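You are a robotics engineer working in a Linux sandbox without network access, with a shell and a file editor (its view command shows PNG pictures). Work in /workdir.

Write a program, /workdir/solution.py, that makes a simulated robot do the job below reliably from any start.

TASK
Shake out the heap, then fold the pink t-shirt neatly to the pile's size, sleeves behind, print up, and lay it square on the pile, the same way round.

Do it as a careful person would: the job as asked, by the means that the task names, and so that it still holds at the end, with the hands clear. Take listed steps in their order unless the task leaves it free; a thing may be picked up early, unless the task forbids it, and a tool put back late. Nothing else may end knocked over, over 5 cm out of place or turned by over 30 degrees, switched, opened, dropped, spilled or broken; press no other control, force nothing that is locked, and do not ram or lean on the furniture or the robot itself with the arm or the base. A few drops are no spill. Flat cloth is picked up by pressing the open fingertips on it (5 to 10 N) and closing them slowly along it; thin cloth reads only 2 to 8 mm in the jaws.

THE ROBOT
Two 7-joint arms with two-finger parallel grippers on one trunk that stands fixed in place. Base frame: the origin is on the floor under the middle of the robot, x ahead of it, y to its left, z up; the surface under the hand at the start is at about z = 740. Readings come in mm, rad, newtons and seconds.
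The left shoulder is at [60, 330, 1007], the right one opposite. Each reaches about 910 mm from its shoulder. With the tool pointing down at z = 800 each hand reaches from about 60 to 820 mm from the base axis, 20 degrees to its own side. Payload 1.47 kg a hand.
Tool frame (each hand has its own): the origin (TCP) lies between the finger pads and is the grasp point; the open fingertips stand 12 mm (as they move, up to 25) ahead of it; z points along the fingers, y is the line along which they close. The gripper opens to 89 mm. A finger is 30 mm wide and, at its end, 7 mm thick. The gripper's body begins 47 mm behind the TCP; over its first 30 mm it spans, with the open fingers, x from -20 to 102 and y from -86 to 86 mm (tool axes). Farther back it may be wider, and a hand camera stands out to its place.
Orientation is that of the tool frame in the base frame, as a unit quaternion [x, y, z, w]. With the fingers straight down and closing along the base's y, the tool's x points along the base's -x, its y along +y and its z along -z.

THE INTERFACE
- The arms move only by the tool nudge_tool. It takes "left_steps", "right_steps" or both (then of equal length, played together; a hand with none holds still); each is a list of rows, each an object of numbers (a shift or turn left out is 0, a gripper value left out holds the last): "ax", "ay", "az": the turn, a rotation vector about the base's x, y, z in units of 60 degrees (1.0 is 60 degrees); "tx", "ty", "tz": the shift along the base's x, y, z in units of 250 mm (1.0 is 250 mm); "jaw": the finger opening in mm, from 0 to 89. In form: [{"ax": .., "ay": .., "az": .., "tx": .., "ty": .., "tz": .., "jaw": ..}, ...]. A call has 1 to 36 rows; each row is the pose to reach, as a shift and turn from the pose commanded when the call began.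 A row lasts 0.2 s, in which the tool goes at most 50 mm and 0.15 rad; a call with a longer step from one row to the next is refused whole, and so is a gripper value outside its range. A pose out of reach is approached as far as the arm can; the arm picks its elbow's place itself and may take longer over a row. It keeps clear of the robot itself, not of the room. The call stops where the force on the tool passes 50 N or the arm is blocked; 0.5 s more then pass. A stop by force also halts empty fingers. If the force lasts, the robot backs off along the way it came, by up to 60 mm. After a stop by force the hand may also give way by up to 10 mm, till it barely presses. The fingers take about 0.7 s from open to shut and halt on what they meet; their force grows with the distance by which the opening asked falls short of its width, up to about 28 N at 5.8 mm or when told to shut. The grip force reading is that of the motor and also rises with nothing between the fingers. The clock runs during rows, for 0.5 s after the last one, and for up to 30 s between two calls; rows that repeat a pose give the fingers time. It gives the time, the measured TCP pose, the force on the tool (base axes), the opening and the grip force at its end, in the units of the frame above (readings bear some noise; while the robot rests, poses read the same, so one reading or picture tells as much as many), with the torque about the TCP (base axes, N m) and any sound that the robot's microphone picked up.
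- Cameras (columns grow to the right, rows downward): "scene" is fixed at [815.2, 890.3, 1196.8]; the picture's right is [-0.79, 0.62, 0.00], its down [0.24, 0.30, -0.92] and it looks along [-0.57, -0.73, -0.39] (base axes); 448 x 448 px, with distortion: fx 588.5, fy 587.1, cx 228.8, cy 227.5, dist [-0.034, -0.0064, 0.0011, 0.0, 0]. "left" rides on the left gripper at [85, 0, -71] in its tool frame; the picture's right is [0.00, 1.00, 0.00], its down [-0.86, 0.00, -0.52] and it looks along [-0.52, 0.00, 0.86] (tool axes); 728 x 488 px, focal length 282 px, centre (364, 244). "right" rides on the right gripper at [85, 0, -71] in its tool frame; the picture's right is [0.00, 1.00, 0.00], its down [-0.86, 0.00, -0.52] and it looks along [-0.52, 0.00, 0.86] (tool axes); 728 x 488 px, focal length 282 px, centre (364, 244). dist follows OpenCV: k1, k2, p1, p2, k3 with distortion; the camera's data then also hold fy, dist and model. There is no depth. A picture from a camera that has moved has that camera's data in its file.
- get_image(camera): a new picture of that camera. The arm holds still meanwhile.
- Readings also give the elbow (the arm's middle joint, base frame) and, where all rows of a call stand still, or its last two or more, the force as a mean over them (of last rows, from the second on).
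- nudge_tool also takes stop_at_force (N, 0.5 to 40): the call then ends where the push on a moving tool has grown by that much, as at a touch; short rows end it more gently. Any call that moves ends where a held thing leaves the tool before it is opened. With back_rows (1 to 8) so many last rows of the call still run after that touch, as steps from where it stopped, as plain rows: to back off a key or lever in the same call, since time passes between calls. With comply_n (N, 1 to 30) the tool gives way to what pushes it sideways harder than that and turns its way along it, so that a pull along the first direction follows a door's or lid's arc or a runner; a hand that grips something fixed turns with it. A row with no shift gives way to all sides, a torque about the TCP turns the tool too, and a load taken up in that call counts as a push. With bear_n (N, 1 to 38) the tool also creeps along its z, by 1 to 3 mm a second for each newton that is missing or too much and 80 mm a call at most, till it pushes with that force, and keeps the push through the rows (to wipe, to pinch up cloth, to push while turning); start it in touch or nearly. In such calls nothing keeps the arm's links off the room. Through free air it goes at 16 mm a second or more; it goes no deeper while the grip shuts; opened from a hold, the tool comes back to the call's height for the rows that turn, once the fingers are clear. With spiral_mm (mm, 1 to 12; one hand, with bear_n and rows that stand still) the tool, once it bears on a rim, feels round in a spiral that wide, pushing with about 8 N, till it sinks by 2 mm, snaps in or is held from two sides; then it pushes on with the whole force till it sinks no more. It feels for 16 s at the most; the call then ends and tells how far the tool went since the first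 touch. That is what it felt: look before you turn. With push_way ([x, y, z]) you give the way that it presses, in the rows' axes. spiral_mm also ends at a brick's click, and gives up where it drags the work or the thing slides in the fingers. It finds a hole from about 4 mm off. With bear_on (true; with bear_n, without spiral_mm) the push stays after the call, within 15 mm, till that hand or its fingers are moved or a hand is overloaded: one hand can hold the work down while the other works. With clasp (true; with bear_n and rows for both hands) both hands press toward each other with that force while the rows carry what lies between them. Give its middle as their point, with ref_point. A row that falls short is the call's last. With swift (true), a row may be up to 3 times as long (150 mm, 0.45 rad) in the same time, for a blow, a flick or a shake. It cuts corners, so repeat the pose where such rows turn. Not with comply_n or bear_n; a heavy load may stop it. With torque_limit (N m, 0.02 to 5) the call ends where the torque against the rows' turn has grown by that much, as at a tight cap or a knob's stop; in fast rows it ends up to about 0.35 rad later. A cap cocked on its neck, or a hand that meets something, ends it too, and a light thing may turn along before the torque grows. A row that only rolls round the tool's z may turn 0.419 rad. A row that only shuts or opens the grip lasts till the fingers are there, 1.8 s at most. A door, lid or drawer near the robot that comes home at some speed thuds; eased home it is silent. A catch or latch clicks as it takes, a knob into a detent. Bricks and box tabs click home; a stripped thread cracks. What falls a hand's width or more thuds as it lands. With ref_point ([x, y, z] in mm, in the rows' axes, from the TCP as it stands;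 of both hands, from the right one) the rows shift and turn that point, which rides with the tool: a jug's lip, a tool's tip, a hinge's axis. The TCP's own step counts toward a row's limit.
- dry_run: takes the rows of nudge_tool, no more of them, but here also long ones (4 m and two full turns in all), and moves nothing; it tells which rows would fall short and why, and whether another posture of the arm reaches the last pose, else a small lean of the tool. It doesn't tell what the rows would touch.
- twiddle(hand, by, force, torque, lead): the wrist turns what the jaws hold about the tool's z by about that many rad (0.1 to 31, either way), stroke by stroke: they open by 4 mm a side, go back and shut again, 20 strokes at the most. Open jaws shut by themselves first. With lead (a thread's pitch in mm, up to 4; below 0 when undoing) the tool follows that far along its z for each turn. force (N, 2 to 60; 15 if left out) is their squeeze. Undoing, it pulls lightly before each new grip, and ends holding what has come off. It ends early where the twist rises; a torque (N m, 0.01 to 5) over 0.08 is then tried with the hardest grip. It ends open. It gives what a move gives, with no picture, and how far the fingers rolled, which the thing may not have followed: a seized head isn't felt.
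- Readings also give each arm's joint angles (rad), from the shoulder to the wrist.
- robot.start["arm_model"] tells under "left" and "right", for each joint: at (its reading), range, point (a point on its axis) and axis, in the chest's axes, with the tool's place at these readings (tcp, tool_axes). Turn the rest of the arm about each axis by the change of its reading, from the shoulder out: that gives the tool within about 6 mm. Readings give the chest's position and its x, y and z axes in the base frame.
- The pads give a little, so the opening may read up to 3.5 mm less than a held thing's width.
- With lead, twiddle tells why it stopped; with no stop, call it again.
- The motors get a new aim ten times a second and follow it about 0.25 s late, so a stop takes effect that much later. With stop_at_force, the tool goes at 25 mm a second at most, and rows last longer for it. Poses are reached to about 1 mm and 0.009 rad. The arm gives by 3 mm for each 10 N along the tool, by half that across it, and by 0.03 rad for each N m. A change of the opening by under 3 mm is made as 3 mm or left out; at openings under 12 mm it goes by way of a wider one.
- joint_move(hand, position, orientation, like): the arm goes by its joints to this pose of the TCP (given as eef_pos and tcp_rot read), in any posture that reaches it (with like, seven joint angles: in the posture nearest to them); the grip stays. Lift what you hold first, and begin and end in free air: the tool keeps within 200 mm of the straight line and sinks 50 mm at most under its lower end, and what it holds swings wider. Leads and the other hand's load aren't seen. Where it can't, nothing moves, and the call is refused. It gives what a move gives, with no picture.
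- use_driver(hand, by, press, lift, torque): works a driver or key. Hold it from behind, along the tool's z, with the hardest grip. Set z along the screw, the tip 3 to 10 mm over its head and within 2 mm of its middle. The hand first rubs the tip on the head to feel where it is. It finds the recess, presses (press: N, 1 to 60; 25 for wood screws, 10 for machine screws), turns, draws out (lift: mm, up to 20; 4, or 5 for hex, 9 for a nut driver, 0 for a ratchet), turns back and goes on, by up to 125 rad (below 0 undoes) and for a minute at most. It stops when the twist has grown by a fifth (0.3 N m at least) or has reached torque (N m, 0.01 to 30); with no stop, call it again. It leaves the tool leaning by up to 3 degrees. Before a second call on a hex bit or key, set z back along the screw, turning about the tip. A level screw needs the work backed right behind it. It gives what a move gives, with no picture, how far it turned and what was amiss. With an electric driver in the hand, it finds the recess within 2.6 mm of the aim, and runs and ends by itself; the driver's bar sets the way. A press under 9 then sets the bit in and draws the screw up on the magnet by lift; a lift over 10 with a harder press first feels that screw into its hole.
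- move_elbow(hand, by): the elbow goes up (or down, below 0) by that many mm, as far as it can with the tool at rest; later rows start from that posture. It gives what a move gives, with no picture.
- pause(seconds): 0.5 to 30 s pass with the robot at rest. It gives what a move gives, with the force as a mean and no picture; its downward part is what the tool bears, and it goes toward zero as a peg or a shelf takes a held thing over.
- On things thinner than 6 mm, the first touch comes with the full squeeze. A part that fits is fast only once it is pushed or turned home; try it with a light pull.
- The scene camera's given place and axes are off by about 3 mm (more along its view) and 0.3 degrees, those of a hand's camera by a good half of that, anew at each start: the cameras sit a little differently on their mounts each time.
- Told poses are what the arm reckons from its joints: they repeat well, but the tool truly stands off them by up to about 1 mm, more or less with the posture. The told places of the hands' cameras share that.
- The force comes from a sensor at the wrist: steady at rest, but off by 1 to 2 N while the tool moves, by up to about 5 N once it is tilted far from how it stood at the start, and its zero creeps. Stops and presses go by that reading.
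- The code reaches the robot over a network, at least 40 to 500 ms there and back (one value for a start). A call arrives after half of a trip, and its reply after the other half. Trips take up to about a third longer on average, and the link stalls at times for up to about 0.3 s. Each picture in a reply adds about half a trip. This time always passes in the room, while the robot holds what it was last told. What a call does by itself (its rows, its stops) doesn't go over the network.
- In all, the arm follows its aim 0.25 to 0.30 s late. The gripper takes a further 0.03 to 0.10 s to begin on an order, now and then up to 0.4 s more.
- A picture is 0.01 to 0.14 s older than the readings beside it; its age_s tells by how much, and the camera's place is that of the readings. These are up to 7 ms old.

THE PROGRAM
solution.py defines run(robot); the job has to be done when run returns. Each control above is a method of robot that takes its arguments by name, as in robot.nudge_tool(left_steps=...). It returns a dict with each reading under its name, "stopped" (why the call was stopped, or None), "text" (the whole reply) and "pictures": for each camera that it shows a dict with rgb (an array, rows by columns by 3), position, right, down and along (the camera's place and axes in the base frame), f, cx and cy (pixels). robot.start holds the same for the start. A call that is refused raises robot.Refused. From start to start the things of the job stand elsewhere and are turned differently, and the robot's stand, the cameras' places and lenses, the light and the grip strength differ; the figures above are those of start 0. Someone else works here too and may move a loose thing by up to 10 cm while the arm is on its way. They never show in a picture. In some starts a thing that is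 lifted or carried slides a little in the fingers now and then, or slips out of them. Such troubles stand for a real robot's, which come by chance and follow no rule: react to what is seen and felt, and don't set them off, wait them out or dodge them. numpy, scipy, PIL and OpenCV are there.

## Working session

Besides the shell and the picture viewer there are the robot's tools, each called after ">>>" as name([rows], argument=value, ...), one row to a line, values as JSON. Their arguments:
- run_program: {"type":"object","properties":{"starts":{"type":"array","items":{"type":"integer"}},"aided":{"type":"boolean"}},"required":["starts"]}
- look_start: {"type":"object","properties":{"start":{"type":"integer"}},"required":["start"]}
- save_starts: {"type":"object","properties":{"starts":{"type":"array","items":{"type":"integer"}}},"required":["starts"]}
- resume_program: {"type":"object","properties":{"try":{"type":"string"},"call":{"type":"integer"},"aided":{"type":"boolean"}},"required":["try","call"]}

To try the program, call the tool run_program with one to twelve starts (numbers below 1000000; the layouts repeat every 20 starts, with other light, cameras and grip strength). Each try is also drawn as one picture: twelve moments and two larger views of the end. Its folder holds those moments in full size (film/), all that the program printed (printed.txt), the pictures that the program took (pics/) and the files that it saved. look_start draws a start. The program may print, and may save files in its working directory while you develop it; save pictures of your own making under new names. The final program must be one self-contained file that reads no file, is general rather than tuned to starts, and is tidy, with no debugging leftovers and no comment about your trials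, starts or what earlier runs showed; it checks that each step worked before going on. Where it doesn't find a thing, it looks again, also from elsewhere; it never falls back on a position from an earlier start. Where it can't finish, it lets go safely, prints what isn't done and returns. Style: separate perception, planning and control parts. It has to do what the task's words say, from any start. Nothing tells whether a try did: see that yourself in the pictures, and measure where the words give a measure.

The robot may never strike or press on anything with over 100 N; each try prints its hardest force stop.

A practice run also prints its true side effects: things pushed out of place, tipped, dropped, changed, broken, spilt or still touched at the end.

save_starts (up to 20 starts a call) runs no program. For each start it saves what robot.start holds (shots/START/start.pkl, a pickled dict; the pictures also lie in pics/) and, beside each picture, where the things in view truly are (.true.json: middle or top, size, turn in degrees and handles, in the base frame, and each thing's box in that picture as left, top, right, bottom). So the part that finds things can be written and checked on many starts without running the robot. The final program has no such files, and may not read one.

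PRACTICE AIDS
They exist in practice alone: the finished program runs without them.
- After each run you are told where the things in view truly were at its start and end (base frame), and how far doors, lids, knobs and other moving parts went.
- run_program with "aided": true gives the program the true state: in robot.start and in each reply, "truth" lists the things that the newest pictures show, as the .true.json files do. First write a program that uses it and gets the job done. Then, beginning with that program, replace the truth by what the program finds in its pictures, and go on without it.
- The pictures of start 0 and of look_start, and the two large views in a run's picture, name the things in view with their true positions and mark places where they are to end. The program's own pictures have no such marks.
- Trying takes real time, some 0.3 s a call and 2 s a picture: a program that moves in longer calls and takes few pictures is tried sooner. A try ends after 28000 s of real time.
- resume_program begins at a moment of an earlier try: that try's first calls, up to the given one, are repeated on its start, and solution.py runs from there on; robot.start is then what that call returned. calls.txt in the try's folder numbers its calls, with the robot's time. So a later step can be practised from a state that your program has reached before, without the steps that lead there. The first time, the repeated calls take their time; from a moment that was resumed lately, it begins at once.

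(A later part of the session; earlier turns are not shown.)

View /workdir/view/m.png

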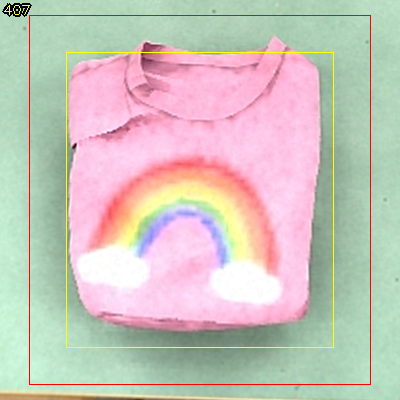

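>>> run_program(starts=[501,504,506,508,509,511,513,516,507,518,500,503])

```text
start 501: the program ran to its end; ended at 282 s after 98 calls; force stops 0; side effects: none; picture: runs/038_start501/film.png
truly, at the start (base frame, mm): pink t-shirt middle [517.0, 373.0, 765.0], its own corners (two of the hem, then the upper outer ends) [[538.0, 396.0, 741.0], [536.0, 476.0, 741.0], [566.0, 437.0, 745.0], [488.0, 319.0, 748.0]], the middle of its top edge [615.0, 417.0, 742.0], 25% lying open; folded pink t-shirt middle [455.0, 70.0, 770.0], turned -81.0 degrees; folded pink t-shirt middle [459.0, 79.0, 750.0], turned -84.0 degrees
truly, at the end (base frame, mm): pink t-shirt middle [450.0, 64.0, 793.0], its own corners (two of the hem, then the upper outer ends) [[536.0, 83.0, 782.0], [537.0, 16.0, 782.0], [459.0, 96.0, 797.0], [471.0, 48.0, 782.0]], the middle of its top edge [538.0, 71.0, 810.0], 27% lying open; folded pink t-shirt middle [455.0, 70.0, 770.0], turned -81.0 degrees; folded pink t-shirt middle [459.0, 79.0, 750.0], turned -84.0 degrees
The shirt lies folded on the pile.

start 504: the program ran to its end; ended at 269 s after 96 calls; force stops 0; side effects: none; picture: runs/038_start504/film.png
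truly, at the start (base frame, mm): pink t-shirt middle [520.0, 390.0, 765.0], its own corners (two of the hem, then the upper outer ends) [[537.0, 364.0, 741.0], [616.0, 348.0, 741.0], [571.0, 327.0, 745.0], [474.0, 430.0, 748.0]], the middle of its top edge [540.0, 284.0, 742.0], 25% lying open; folded pink t-shirt middle [450.0, 31.0, 770.0], turned -73.0 degrees; folded pink t-shirt middle [453.0, 41.0, 750.0], turned -76.0 degrees
truly, at the end (base frame, mm): pink t-shirt middle [444.0, 26.0, 792.0], its own corners (two of the hem, then the upper outer ends) [[520.0, 52.0, 782.0], [503.0, 7.0, 787.0], [441.0, 53.0, 791.0], [479.0, 11.0, 782.0]], the middle of its top edge [541.0, 51.0, 782.0], 29% lying open; folded pink t-shirt middle [450.0, 31.0, 770.0], turned -73.0 degrees; folded pink t-shirt middle [453.0, 41.0, 750.0], turned -76.0 degrees
The shirt lies folded on the pile.

start 506: the program ran to its end; ended at 451 s after 170 calls; force stops 0; side effects: none; picture: runs/038_start506/film.png
truly, at the start (base frame, mm): pink t-shirt middle [525.0, 390.0, 763.0], its own corners (two of the hem, then the upper outer ends) [[579.0, 463.0, 742.0], [487.0, 461.0, 755.0], [426.0, 419.0, 750.0], [618.0, 336.0, 741.0]], the middle of its top edge [423.0, 345.0, 753.0], 24% lying open; folded pink t-shirt middle [496.0, 95.0, 770.0], turned -107.0 degrees; folded pink t-shirt middle [500.0, 97.0, 750.0], turned -110.0 degrees
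truly, at the end (base frame, mm): pink t-shirt middle [489.0, 94.0, 792.0], its own corners (two of the hem, then the upper outer ends) [[572.0, 75.0, 782.0], [569.0, 56.0, 783.0], [514.0, 125.0, 791.0], [483.0, 62.0, 782.0]], the middle of its top edge [582.0, 66.0, 793.0], 28% lying open; folded pink t-shirt middle [496.0, 95.0, 770.0], turned -107.0 degrees; folded pink t-shirt middle [500.0, 97.0, 750.0], turned -110.0 degrees
The shirt lies folded on the pile.

start 508: the program ran to its end; ended at 465 s after 172 calls; force stops 0; side effects: none; picture: runs/038_start508/film.png
truly, at the start (base frame, mm): pink t-shirt middle [535.0, 382.0, 763.0], its own corners (two of the hem, then the upper outer ends) [[615.0, 338.0, 742.0], [600.0, 429.0, 755.0], [550.0, 484.0, 750.0], [495.0, 282.0, 741.0]], the middle of its top edge [475.0, 476.0, 753.0], 24% lying open; folded pink t-shirt middle [447.0, 12.0, 770.0], turned -80.0 degrees; folded pink t-shirt middle [451.0, 22.0, 750.0], turned -82.0 degrees
truly, at the end (base frame, mm): pink t-shirt middle [437.0, 12.0, 792.0], its own corners (two of the hem, then the upper outer ends) [[524.0, 22.0, 782.0], [526.0, -42.0, 784.0], [432.0, 35.0, 791.0], [452.0, -12.0, 782.0]], the middle of its top edge [524.0, 28.0, 793.0], 30% lying open; folded pink t-shirt middle [447.0, 12.0, 770.0], turned -80.0 degrees; folded pink t-shirt middle [451.0, 22.0, 750.0], turned -82.0 degrees
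The shirt lies folded on the pile.

start 509: the program ran to its end; ended at 292 s after 109 calls; force stops 0; side effects: none; picture: runs/038_start509/film.png
truly, at the start (base frame, mm): pink t-shirt middle [518.0, 388.0, 765.0], its own corners (two of the hem, then the upper outer ends) [[540.0, 366.0, 741.0], [620.0, 364.0, 741.0], [580.0, 335.0, 745.0], [466.0, 420.0, 748.0]], the middle of its top edge [557.0, 288.0, 742.0], 25% lying open; folded pink t-shirt middle [450.0, 79.0, 770.0], turned -111.0 degrees; folded pink t-shirt middle [453.0, 81.0, 750.0], turned -114.0 degrees
truly, at the end (base frame, mm): pink t-shirt middle [437.0, 79.0, 791.0], its own corners (two of the hem, then the upper outer ends) [[506.0, 80.0, 782.0], [501.0, 45.0, 782.0], [492.0, 89.0, 794.0], [427.0, 49.0, 782.0]], the middle of its top edge [536.0, 36.0, 782.0], 31% lying open; folded pink t-shirt middle [450.0, 79.0, 770.0], turned -111.0 degrees; folded pink t-shirt middle [453.0, 81.0, 750.0], turned -114.0 degrees
The shirt lies folded on the pile.

start 511: the program ran to its end; ended at 232 s after 96 calls; force stops 0; side effects: none; picture: runs/038_start511/film.png
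truly, at the start (base frame, mm): pink t-shirt middle [533.0, 373.0, 765.0], its own corners (two of the hem, then the upper outer ends) [[508.0, 392.0, 741.0], [429.0, 383.0, 741.0], [465.0, 417.0, 745.0], [589.0, 349.0, 748.0]], the middle of its top edge [481.0, 467.0, 742.0], 25% lying open; folded pink t-shirt middle [453.0, 11.0, 770.0], turned -83.0 degrees; folded pink t-shirt middle [458.0, 20.0, 750.0], turned -85.0 degrees
truly, at the end (base frame, mm): pink t-shirt middle [444.0, 7.0, 792.0], its own corners (two of the hem, then the upper outer ends) [[536.0, 30.0, 782.0], [513.0, -13.0, 782.0], [456.0, 46.0, 792.0], [464.0, -22.0, 782.0]], the middle of its top edge [537.0, 13.0, 791.0], 28% lying open; folded pink t-shirt middle [453.0, 11.0, 770.0], turned -83.0 degrees; folded pink t-shirt middle [458.0, 20.0, 750.0], turned -85.0 degrees
The shirt lies folded on the pile.

start 513: the program ran to its end; ended at 239 s after 97 calls; force stops 0; side effects: none; picture: runs/038_start513/film.png
truly, at the start (base frame, mm): pink t-shirt middle [519.0, 389.0, 765.0], its own corners (two of the hem, then the upper outer ends) [[539.0, 365.0, 741.0], [619.0, 358.0, 741.0], [577.0, 332.0, 745.0], [469.0, 424.0, 748.0]], the middle of its top edge [551.0, 286.0, 742.0], 25% lying open; folded pink t-shirt middle [524.0, 71.0, 770.0], turned -109.0 degrees; folded pink t-shirt middle [527.0, 74.0, 750.0], turned -112.0 degrees
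truly, at the end (base frame, mm): pink t-shirt middle [514.0, 72.0, 793.0], its own corners (two of the hem, then the upper outer ends) [[578.0, 32.0, 782.0], [548.0, -11.0, 786.0], [549.0, 96.0, 798.0], [507.0, 43.0, 782.0]], the middle of its top edge [603.0, 37.0, 790.0], 28% lying open; folded pink t-shirt middle [524.0, 71.0, 770.0], turned -109.0 degrees; folded pink t-shirt middle [527.0, 74.0, 750.0], turned -112.0 degrees
The shirt lies folded on the pile.

start 516: the program ran to its end; ended at 441 s after 158 calls; force stops 0; side effects: none; picture: runs/038_start516/film.png
truly, at the start (base frame, mm): pink t-shirt middle [516.0, 377.0, 763.0], its own corners (two of the hem, then the upper outer ends) [[430.0, 408.0, 742.0], [458.0, 320.0, 755.0], [516.0, 274.0, 750.0], [540.0, 482.0, 741.0]], the middle of its top edge [588.0, 292.0, 753.0], 24% lying open; folded pink t-shirt middle [456.0, 22.0, 770.0], turned -72.0 degrees; folded pink t-shirt middle [459.0, 32.0, 750.0], turned -75.0 degrees
truly, at the end (base frame, mm): pink t-shirt middle [451.0, 15.0, 792.0], its own corners (two of the hem, then the upper outer ends) [[530.0, 51.0, 787.0], [536.0, 14.0, 782.0], [454.0, 51.0, 791.0], [469.0, -13.0, 781.0]], the middle of its top edge [542.0, 52.0, 789.0], 29% lying open; folded pink t-shirt middle [456.0, 22.0, 770.0], turned -72.0 degrees; folded pink t-shirt middle [459.0, 32.0, 750.0], turned -75.0 degrees
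The shirt lies folded on the pile.

start 507: the program ran to its end; ended at 643 s after 228 calls; force stops 0; side effects: none; picture: runs/038_start507/film.png
truly, at the start (base frame, mm): pink t-shirt middle [515.0, 385.0, 765.0], its own corners (two of the hem, then the upper outer ends) [[544.0, 373.0, 741.0], [618.0, 405.0, 741.0], [593.0, 363.0, 745.0], [455.0, 392.0, 748.0]], the middle of its top edge [593.0, 310.0, 742.0], 25% lying open; folded pink t-shirt middle [445.0, 41.0, 770.0], turned -88.0 degrees; folded pink t-shirt middle [451.0, 46.0, 750.0], turned -90.0 degrees
truly, at the end (base frame, mm): pink t-shirt middle [436.0, 43.0, 791.0], its own corners (two of the hem, then the upper outer ends) [[529.0, 48.0, 782.0], [534.0, 16.0, 783.0], [438.0, 86.0, 790.0], [449.0, 9.0, 782.0]], the middle of its top edge [529.0, 39.0, 798.0], 29% lying open; folded pink t-shirt middle [445.0, 41.0, 770.0], turned -88.0 degrees; folded pink t-shirt middle [451.0, 46.0, 750.0], turned -90.0 degrees
Starting afresh: the cloth has left the fingers
The shirt lies folded on the pile.

start 518: the program ran to its end; ended at 242 s after 96 calls; force stops 0; side effects: none; picture: runs/038_start518/film.png
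truly, at the start (base frame, mm): pink t-shirt middle [533.0, 388.0, 765.0], its own corners (two of the hem, then the upper outer ends) [[512.0, 364.0, 741.0], [516.0, 284.0, 741.0], [484.0, 323.0, 745.0], [561.0, 442.0, 748.0]], the middle of its top edge [435.0, 342.0, 742.0], 25% lying open; folded pink t-shirt middle [419.0, 81.0, 770.0], turned -90.0 degrees; folded pink t-shirt middle [425.0, 86.0, 750.0], turned -92.0 degrees
truly, at the end (base frame, mm): pink t-shirt middle [414.0, 82.0, 791.0], its own corners (two of the hem, then the upper outer ends) [[502.0, 90.0, 782.0], [514.0, 40.0, 782.0], [422.0, 123.0, 791.0], [428.0, 64.0, 782.0]], the middle of its top edge [501.0, 65.0, 788.0], 29% lying open; folded pink t-shirt middle [419.0, 81.0, 770.0], turned -90.0 degrees; folded pink t-shirt middle [425.0, 86.0, 750.0], turned -92.0 degrees
The shirt lies folded on the pile.

start 500: the program ran to its end; ended at 292 s after 95 calls; force stops 0; side effects: none; picture: runs/038_start500/film.png
truly, at the start (base frame, mm): pink t-shirt middle [530.0, 390.0, 765.0], its own corners (two of the hem, then the upper outer ends) [[517.0, 361.0, 741.0], [546.0, 286.0, 741.0], [504.0, 313.0, 745.0], [540.0, 450.0, 748.0]], the middle of its top edge [452.0, 316.0, 742.0], 25% lying open; folded pink t-shirt middle [501.0, 77.0, 770.0], turned -98.0 degrees; folded pink t-shirt middle [506.0, 81.0, 750.0], turned -101.0 degrees
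truly, at the end (base frame, mm): pink t-shirt middle [490.0, 77.0, 791.0], its own corners (two of the hem, then the upper outer ends) [[567.0, 57.0, 782.0], [562.0, 21.0, 782.0], [516.0, 103.0, 791.0], [497.0, 38.0, 782.0]], the middle of its top edge [582.0, 61.0, 790.0], 28% lying open; folded pink t-shirt middle [501.0, 77.0, 770.0], turned -98.0 degrees; folded pink t-shirt middle [506.0, 81.0, 750.0], turned -101.0 degrees
The shirt lies folded on the pile.

start 503: the program ran to its end; ended at 443 s after 157 calls; force stops 0; side effects: none; picture: runs/038_start503/film.png
truly, at the start (base frame, mm): pink t-shirt middle [516.0, 376.0, 763.0], its own corners (two of the hem, then the upper outer ends) [[427.0, 393.0, 742.0], [468.0, 311.0, 755.0], [533.0, 274.0, 750.0], [524.0, 483.0, 741.0]], the middle of its top edge [601.0, 303.0, 753.0], 24% lying open; folded pink t-shirt middle [509.0, 62.0, 770.0], turned -84.0 degrees; folded pink t-shirt middle [515.0, 70.0, 750.0], turned -87.0 degrees
truly, at the end (base frame, mm): pink t-shirt middle [498.0, 62.0, 791.0], its own corners (two of the hem, then the upper outer ends) [[578.0, 95.0, 783.0], [574.0, 34.0, 789.0], [493.0, 88.0, 792.0], [505.0, 34.0, 782.0]], the middle of its top edge [592.0, 70.0, 788.0], 29% lying open; folded pink t-shirt middle [509.0, 62.0, 770.0], turned -84.0 degrees; folded pink t-shirt middle [515.0, 70.0, 750.0], turned -87.0 degrees
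The shirt lies folded on the pile.
```

```bash
cd /workdir; cmp solution.py runs/038_start501/solution.py && echo tested_file_on_disk; python3 dev/fin2.py 4 400 038; cp view/m.png view/fin038.png; python3 dev/fin2.py 6 270 038 left; cp view/m.png view/side038.png; python3 dev/seq.py 038
```

```text
tested_file_on_disk
500 pile err [-1.  1.] -0.6 h36 [191. 172.] 004:.26 019:.37 037:.70 054:.49 071:.93 084:half(194,194,-3) 
  121 INSPECT [] h28 turn 2.4 print [-3.  3.] over [-2. -5.] [-1.  1.] sq 0.91
501 pile err [ 1. -1.] -0.5 h39 [190. 169.] 005:.26 021:.34 040:.69 058:.45 075:.92 088:half(189,183,-0) 
  127 INSPECT [] h26 turn 2.8 print [-1. -1.] over [ 0. -6.] [-3.  4.] sq 0.88
503 pile err [-3.  2.] -0.9 h39 [188. 169.] 004:.26 017:.28 036:.33 050:.34 068:.74 085:.72 100:.53 116:.87 131:.54 146:.84 157:half(190,195,-2) 
  193 INSPECT [] h25 turn 1.2 print [-1.  1.] over [-2. -5.] [2. 8.] sq 0.89
504 pile err [-0.  1.] -1.2 h40 [192. 172.] 004:.26 018:.41 036:.65 053:.48 071:.91 084:half(198,180,-0) 
  124 INSPECT [] h22 turn -1.7 print [9. 5.] over [-1. -9.] [5. 3.] sq 0.89
506 pile err [2. 0.] -2.1 h32 [193. 173.] 004:.26 017:.37 035:.51 050:.44 067:.60 084:.70 100:.51 115:.87 130:.53 146:.83 160:.88 172:half(197,184,-2) 
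  206 INSPECT [] h27 turn 3.3 print [-1.  0.] over [ 0. -5.] [ 3. -2.] sq 0.90
507 pile err [1. 3.] 0.3 h43 [188. 169.] 004:.26 018:.48 036:.67 053:.66 071:.50 093:.44 110:.56 122:.41 138:.69 152:.73 167:.49 182:.92 196:.58 211:.86 225:.93 236:half(206,190,-2) 
  270 INSPECT [] h26 turn -0.7 print [-8.  2.] over [-4.  1.] [5. 3.] sq 0.91
508 pile err [1. 5.] -1.4 h46 [189. 171.] 004:.26 018:.34 036:.56 050:.44 067:.72 084:.73 100:.52 116:.86 131:half(206,176,78) 146:.82 161:.88 173:half(200,176,-2) 
  210 INSPECT [] h24 turn 4.0 print [-5.  9.] over [-4. -7.] [-1.  6.] sq 0.89
509 pile err [1. 2.] -1.7 h39 [192. 171.] 004:.27 017:.48 036:.68 053:.72 070:.49 087:.85 099:half(213,197,-2) 
  137 INSPECT [] h30 turn 2.8 print [10. -7.] over [-7. -9.] [ 7. -1.] sq 0.88
511 pile err [-1. -0.] -1.0 h31 [195. 177.] 004:.26 017:.34 035:.68 053:.49 069:.94 082:half(195,209,-2) 
  121 INSPECT [] h24 turn -2.0 print [ 0. -1.] over [-4. -6.] [-2. -2.] sq 0.91
513 pile err [-3. -3.] 0.0 h32 [190. 171.] 004:.26 019:.35 037:.68 055:.49 073:.92 086:half(190,203,-1) 
  124 INSPECT [] h32 turn 0.0 print [-1. -2.] over [ 3. -4.] [3. 0.] sq 0.90
516 pile err [1. 1.] -0.9 h40 [191. 172.] 004:.26 018:.29 036:.39 050:.41 068:.69 085:.71 100:.51 116:.91 131:.47 146:.85 158:half(199,180,-2) 
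  194 INSPECT [] h22 turn 2.1 print [3. 5.] over [-3. -7.] [ 3. -4.] sq 0.90
518 pile err [3. 1.] -0.9 h37 [192. 170.] 004:.26 018:.39 035:.69 053:.52 070:.92 083:half(196,197,-2) 
  122 INSPECT [] h25 turn -1.0 print [-2. -2.] over [-2. -4.] [-2.  7.] sq 0.93
```

View /workdir/view/fin038.png

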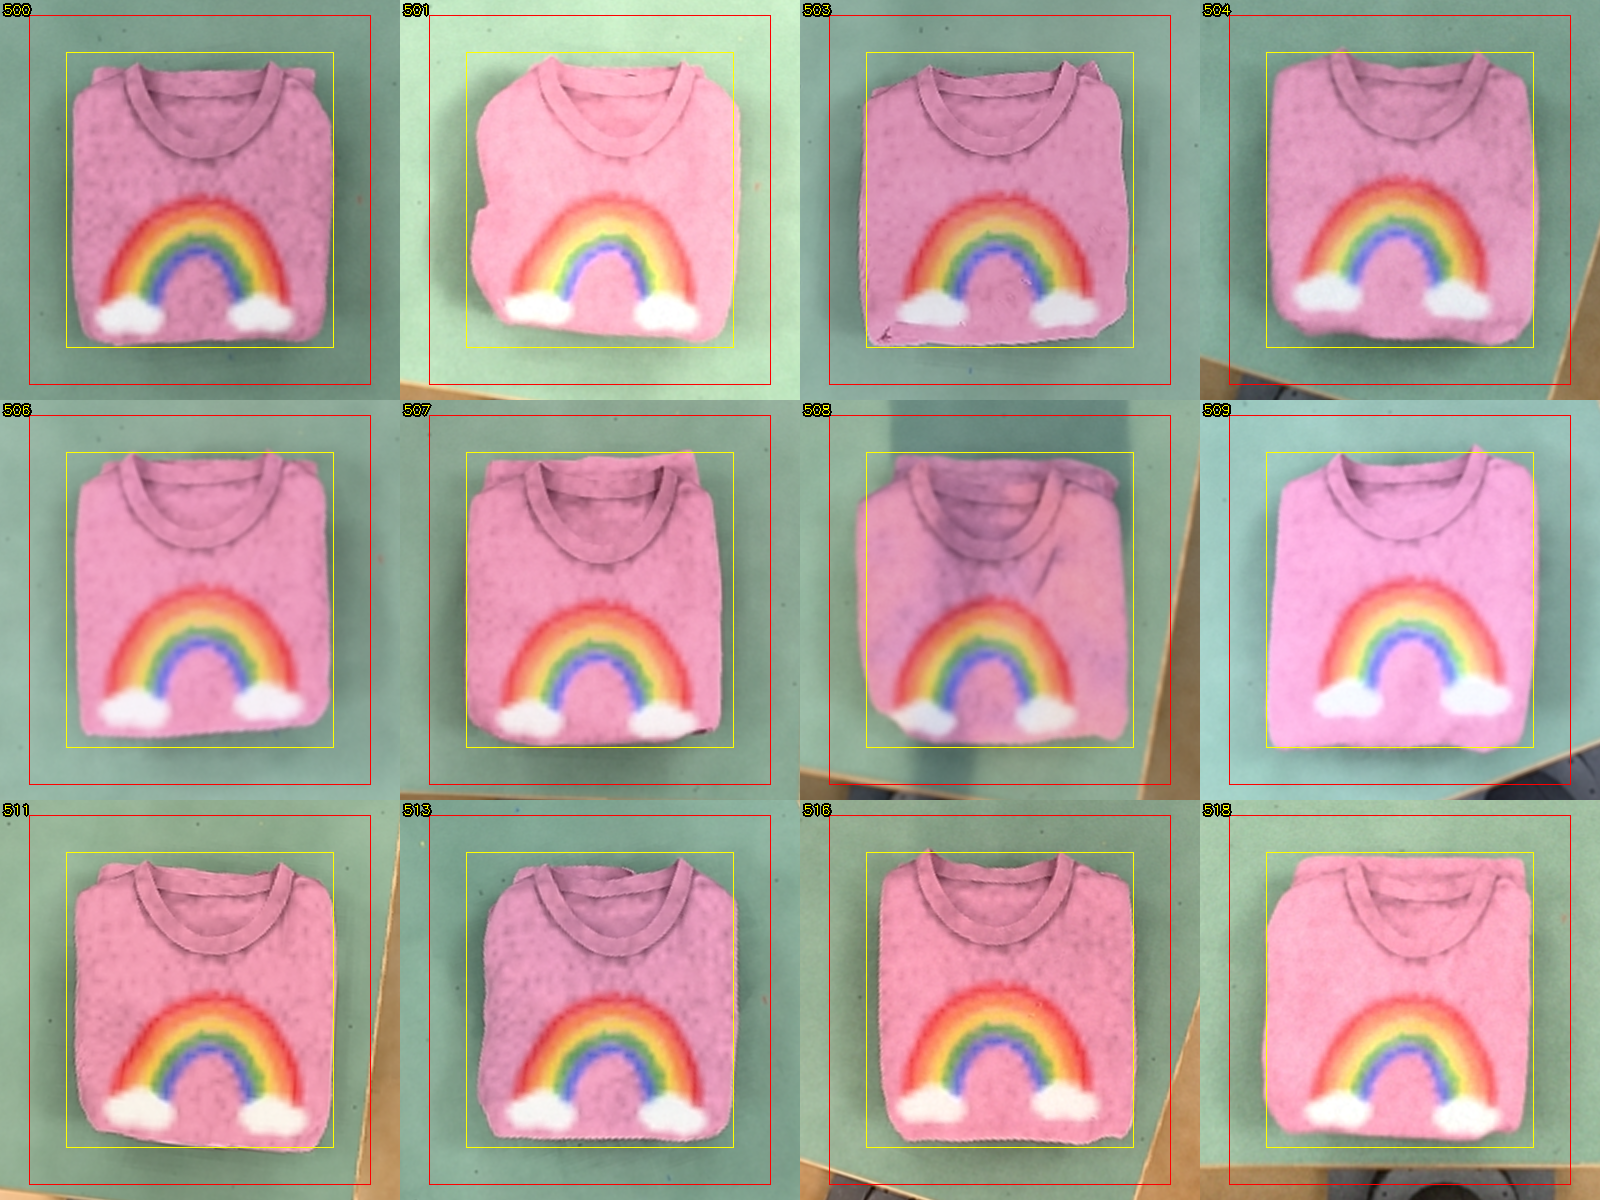

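View /workdir/view/side038.png

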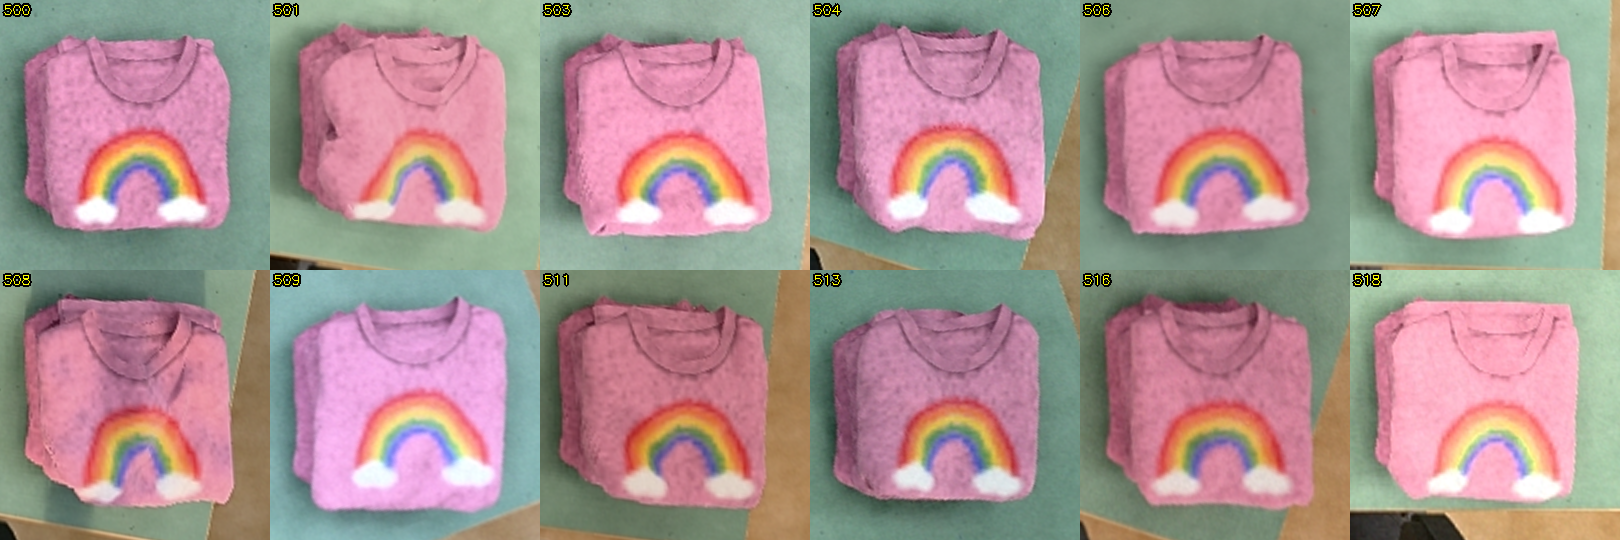

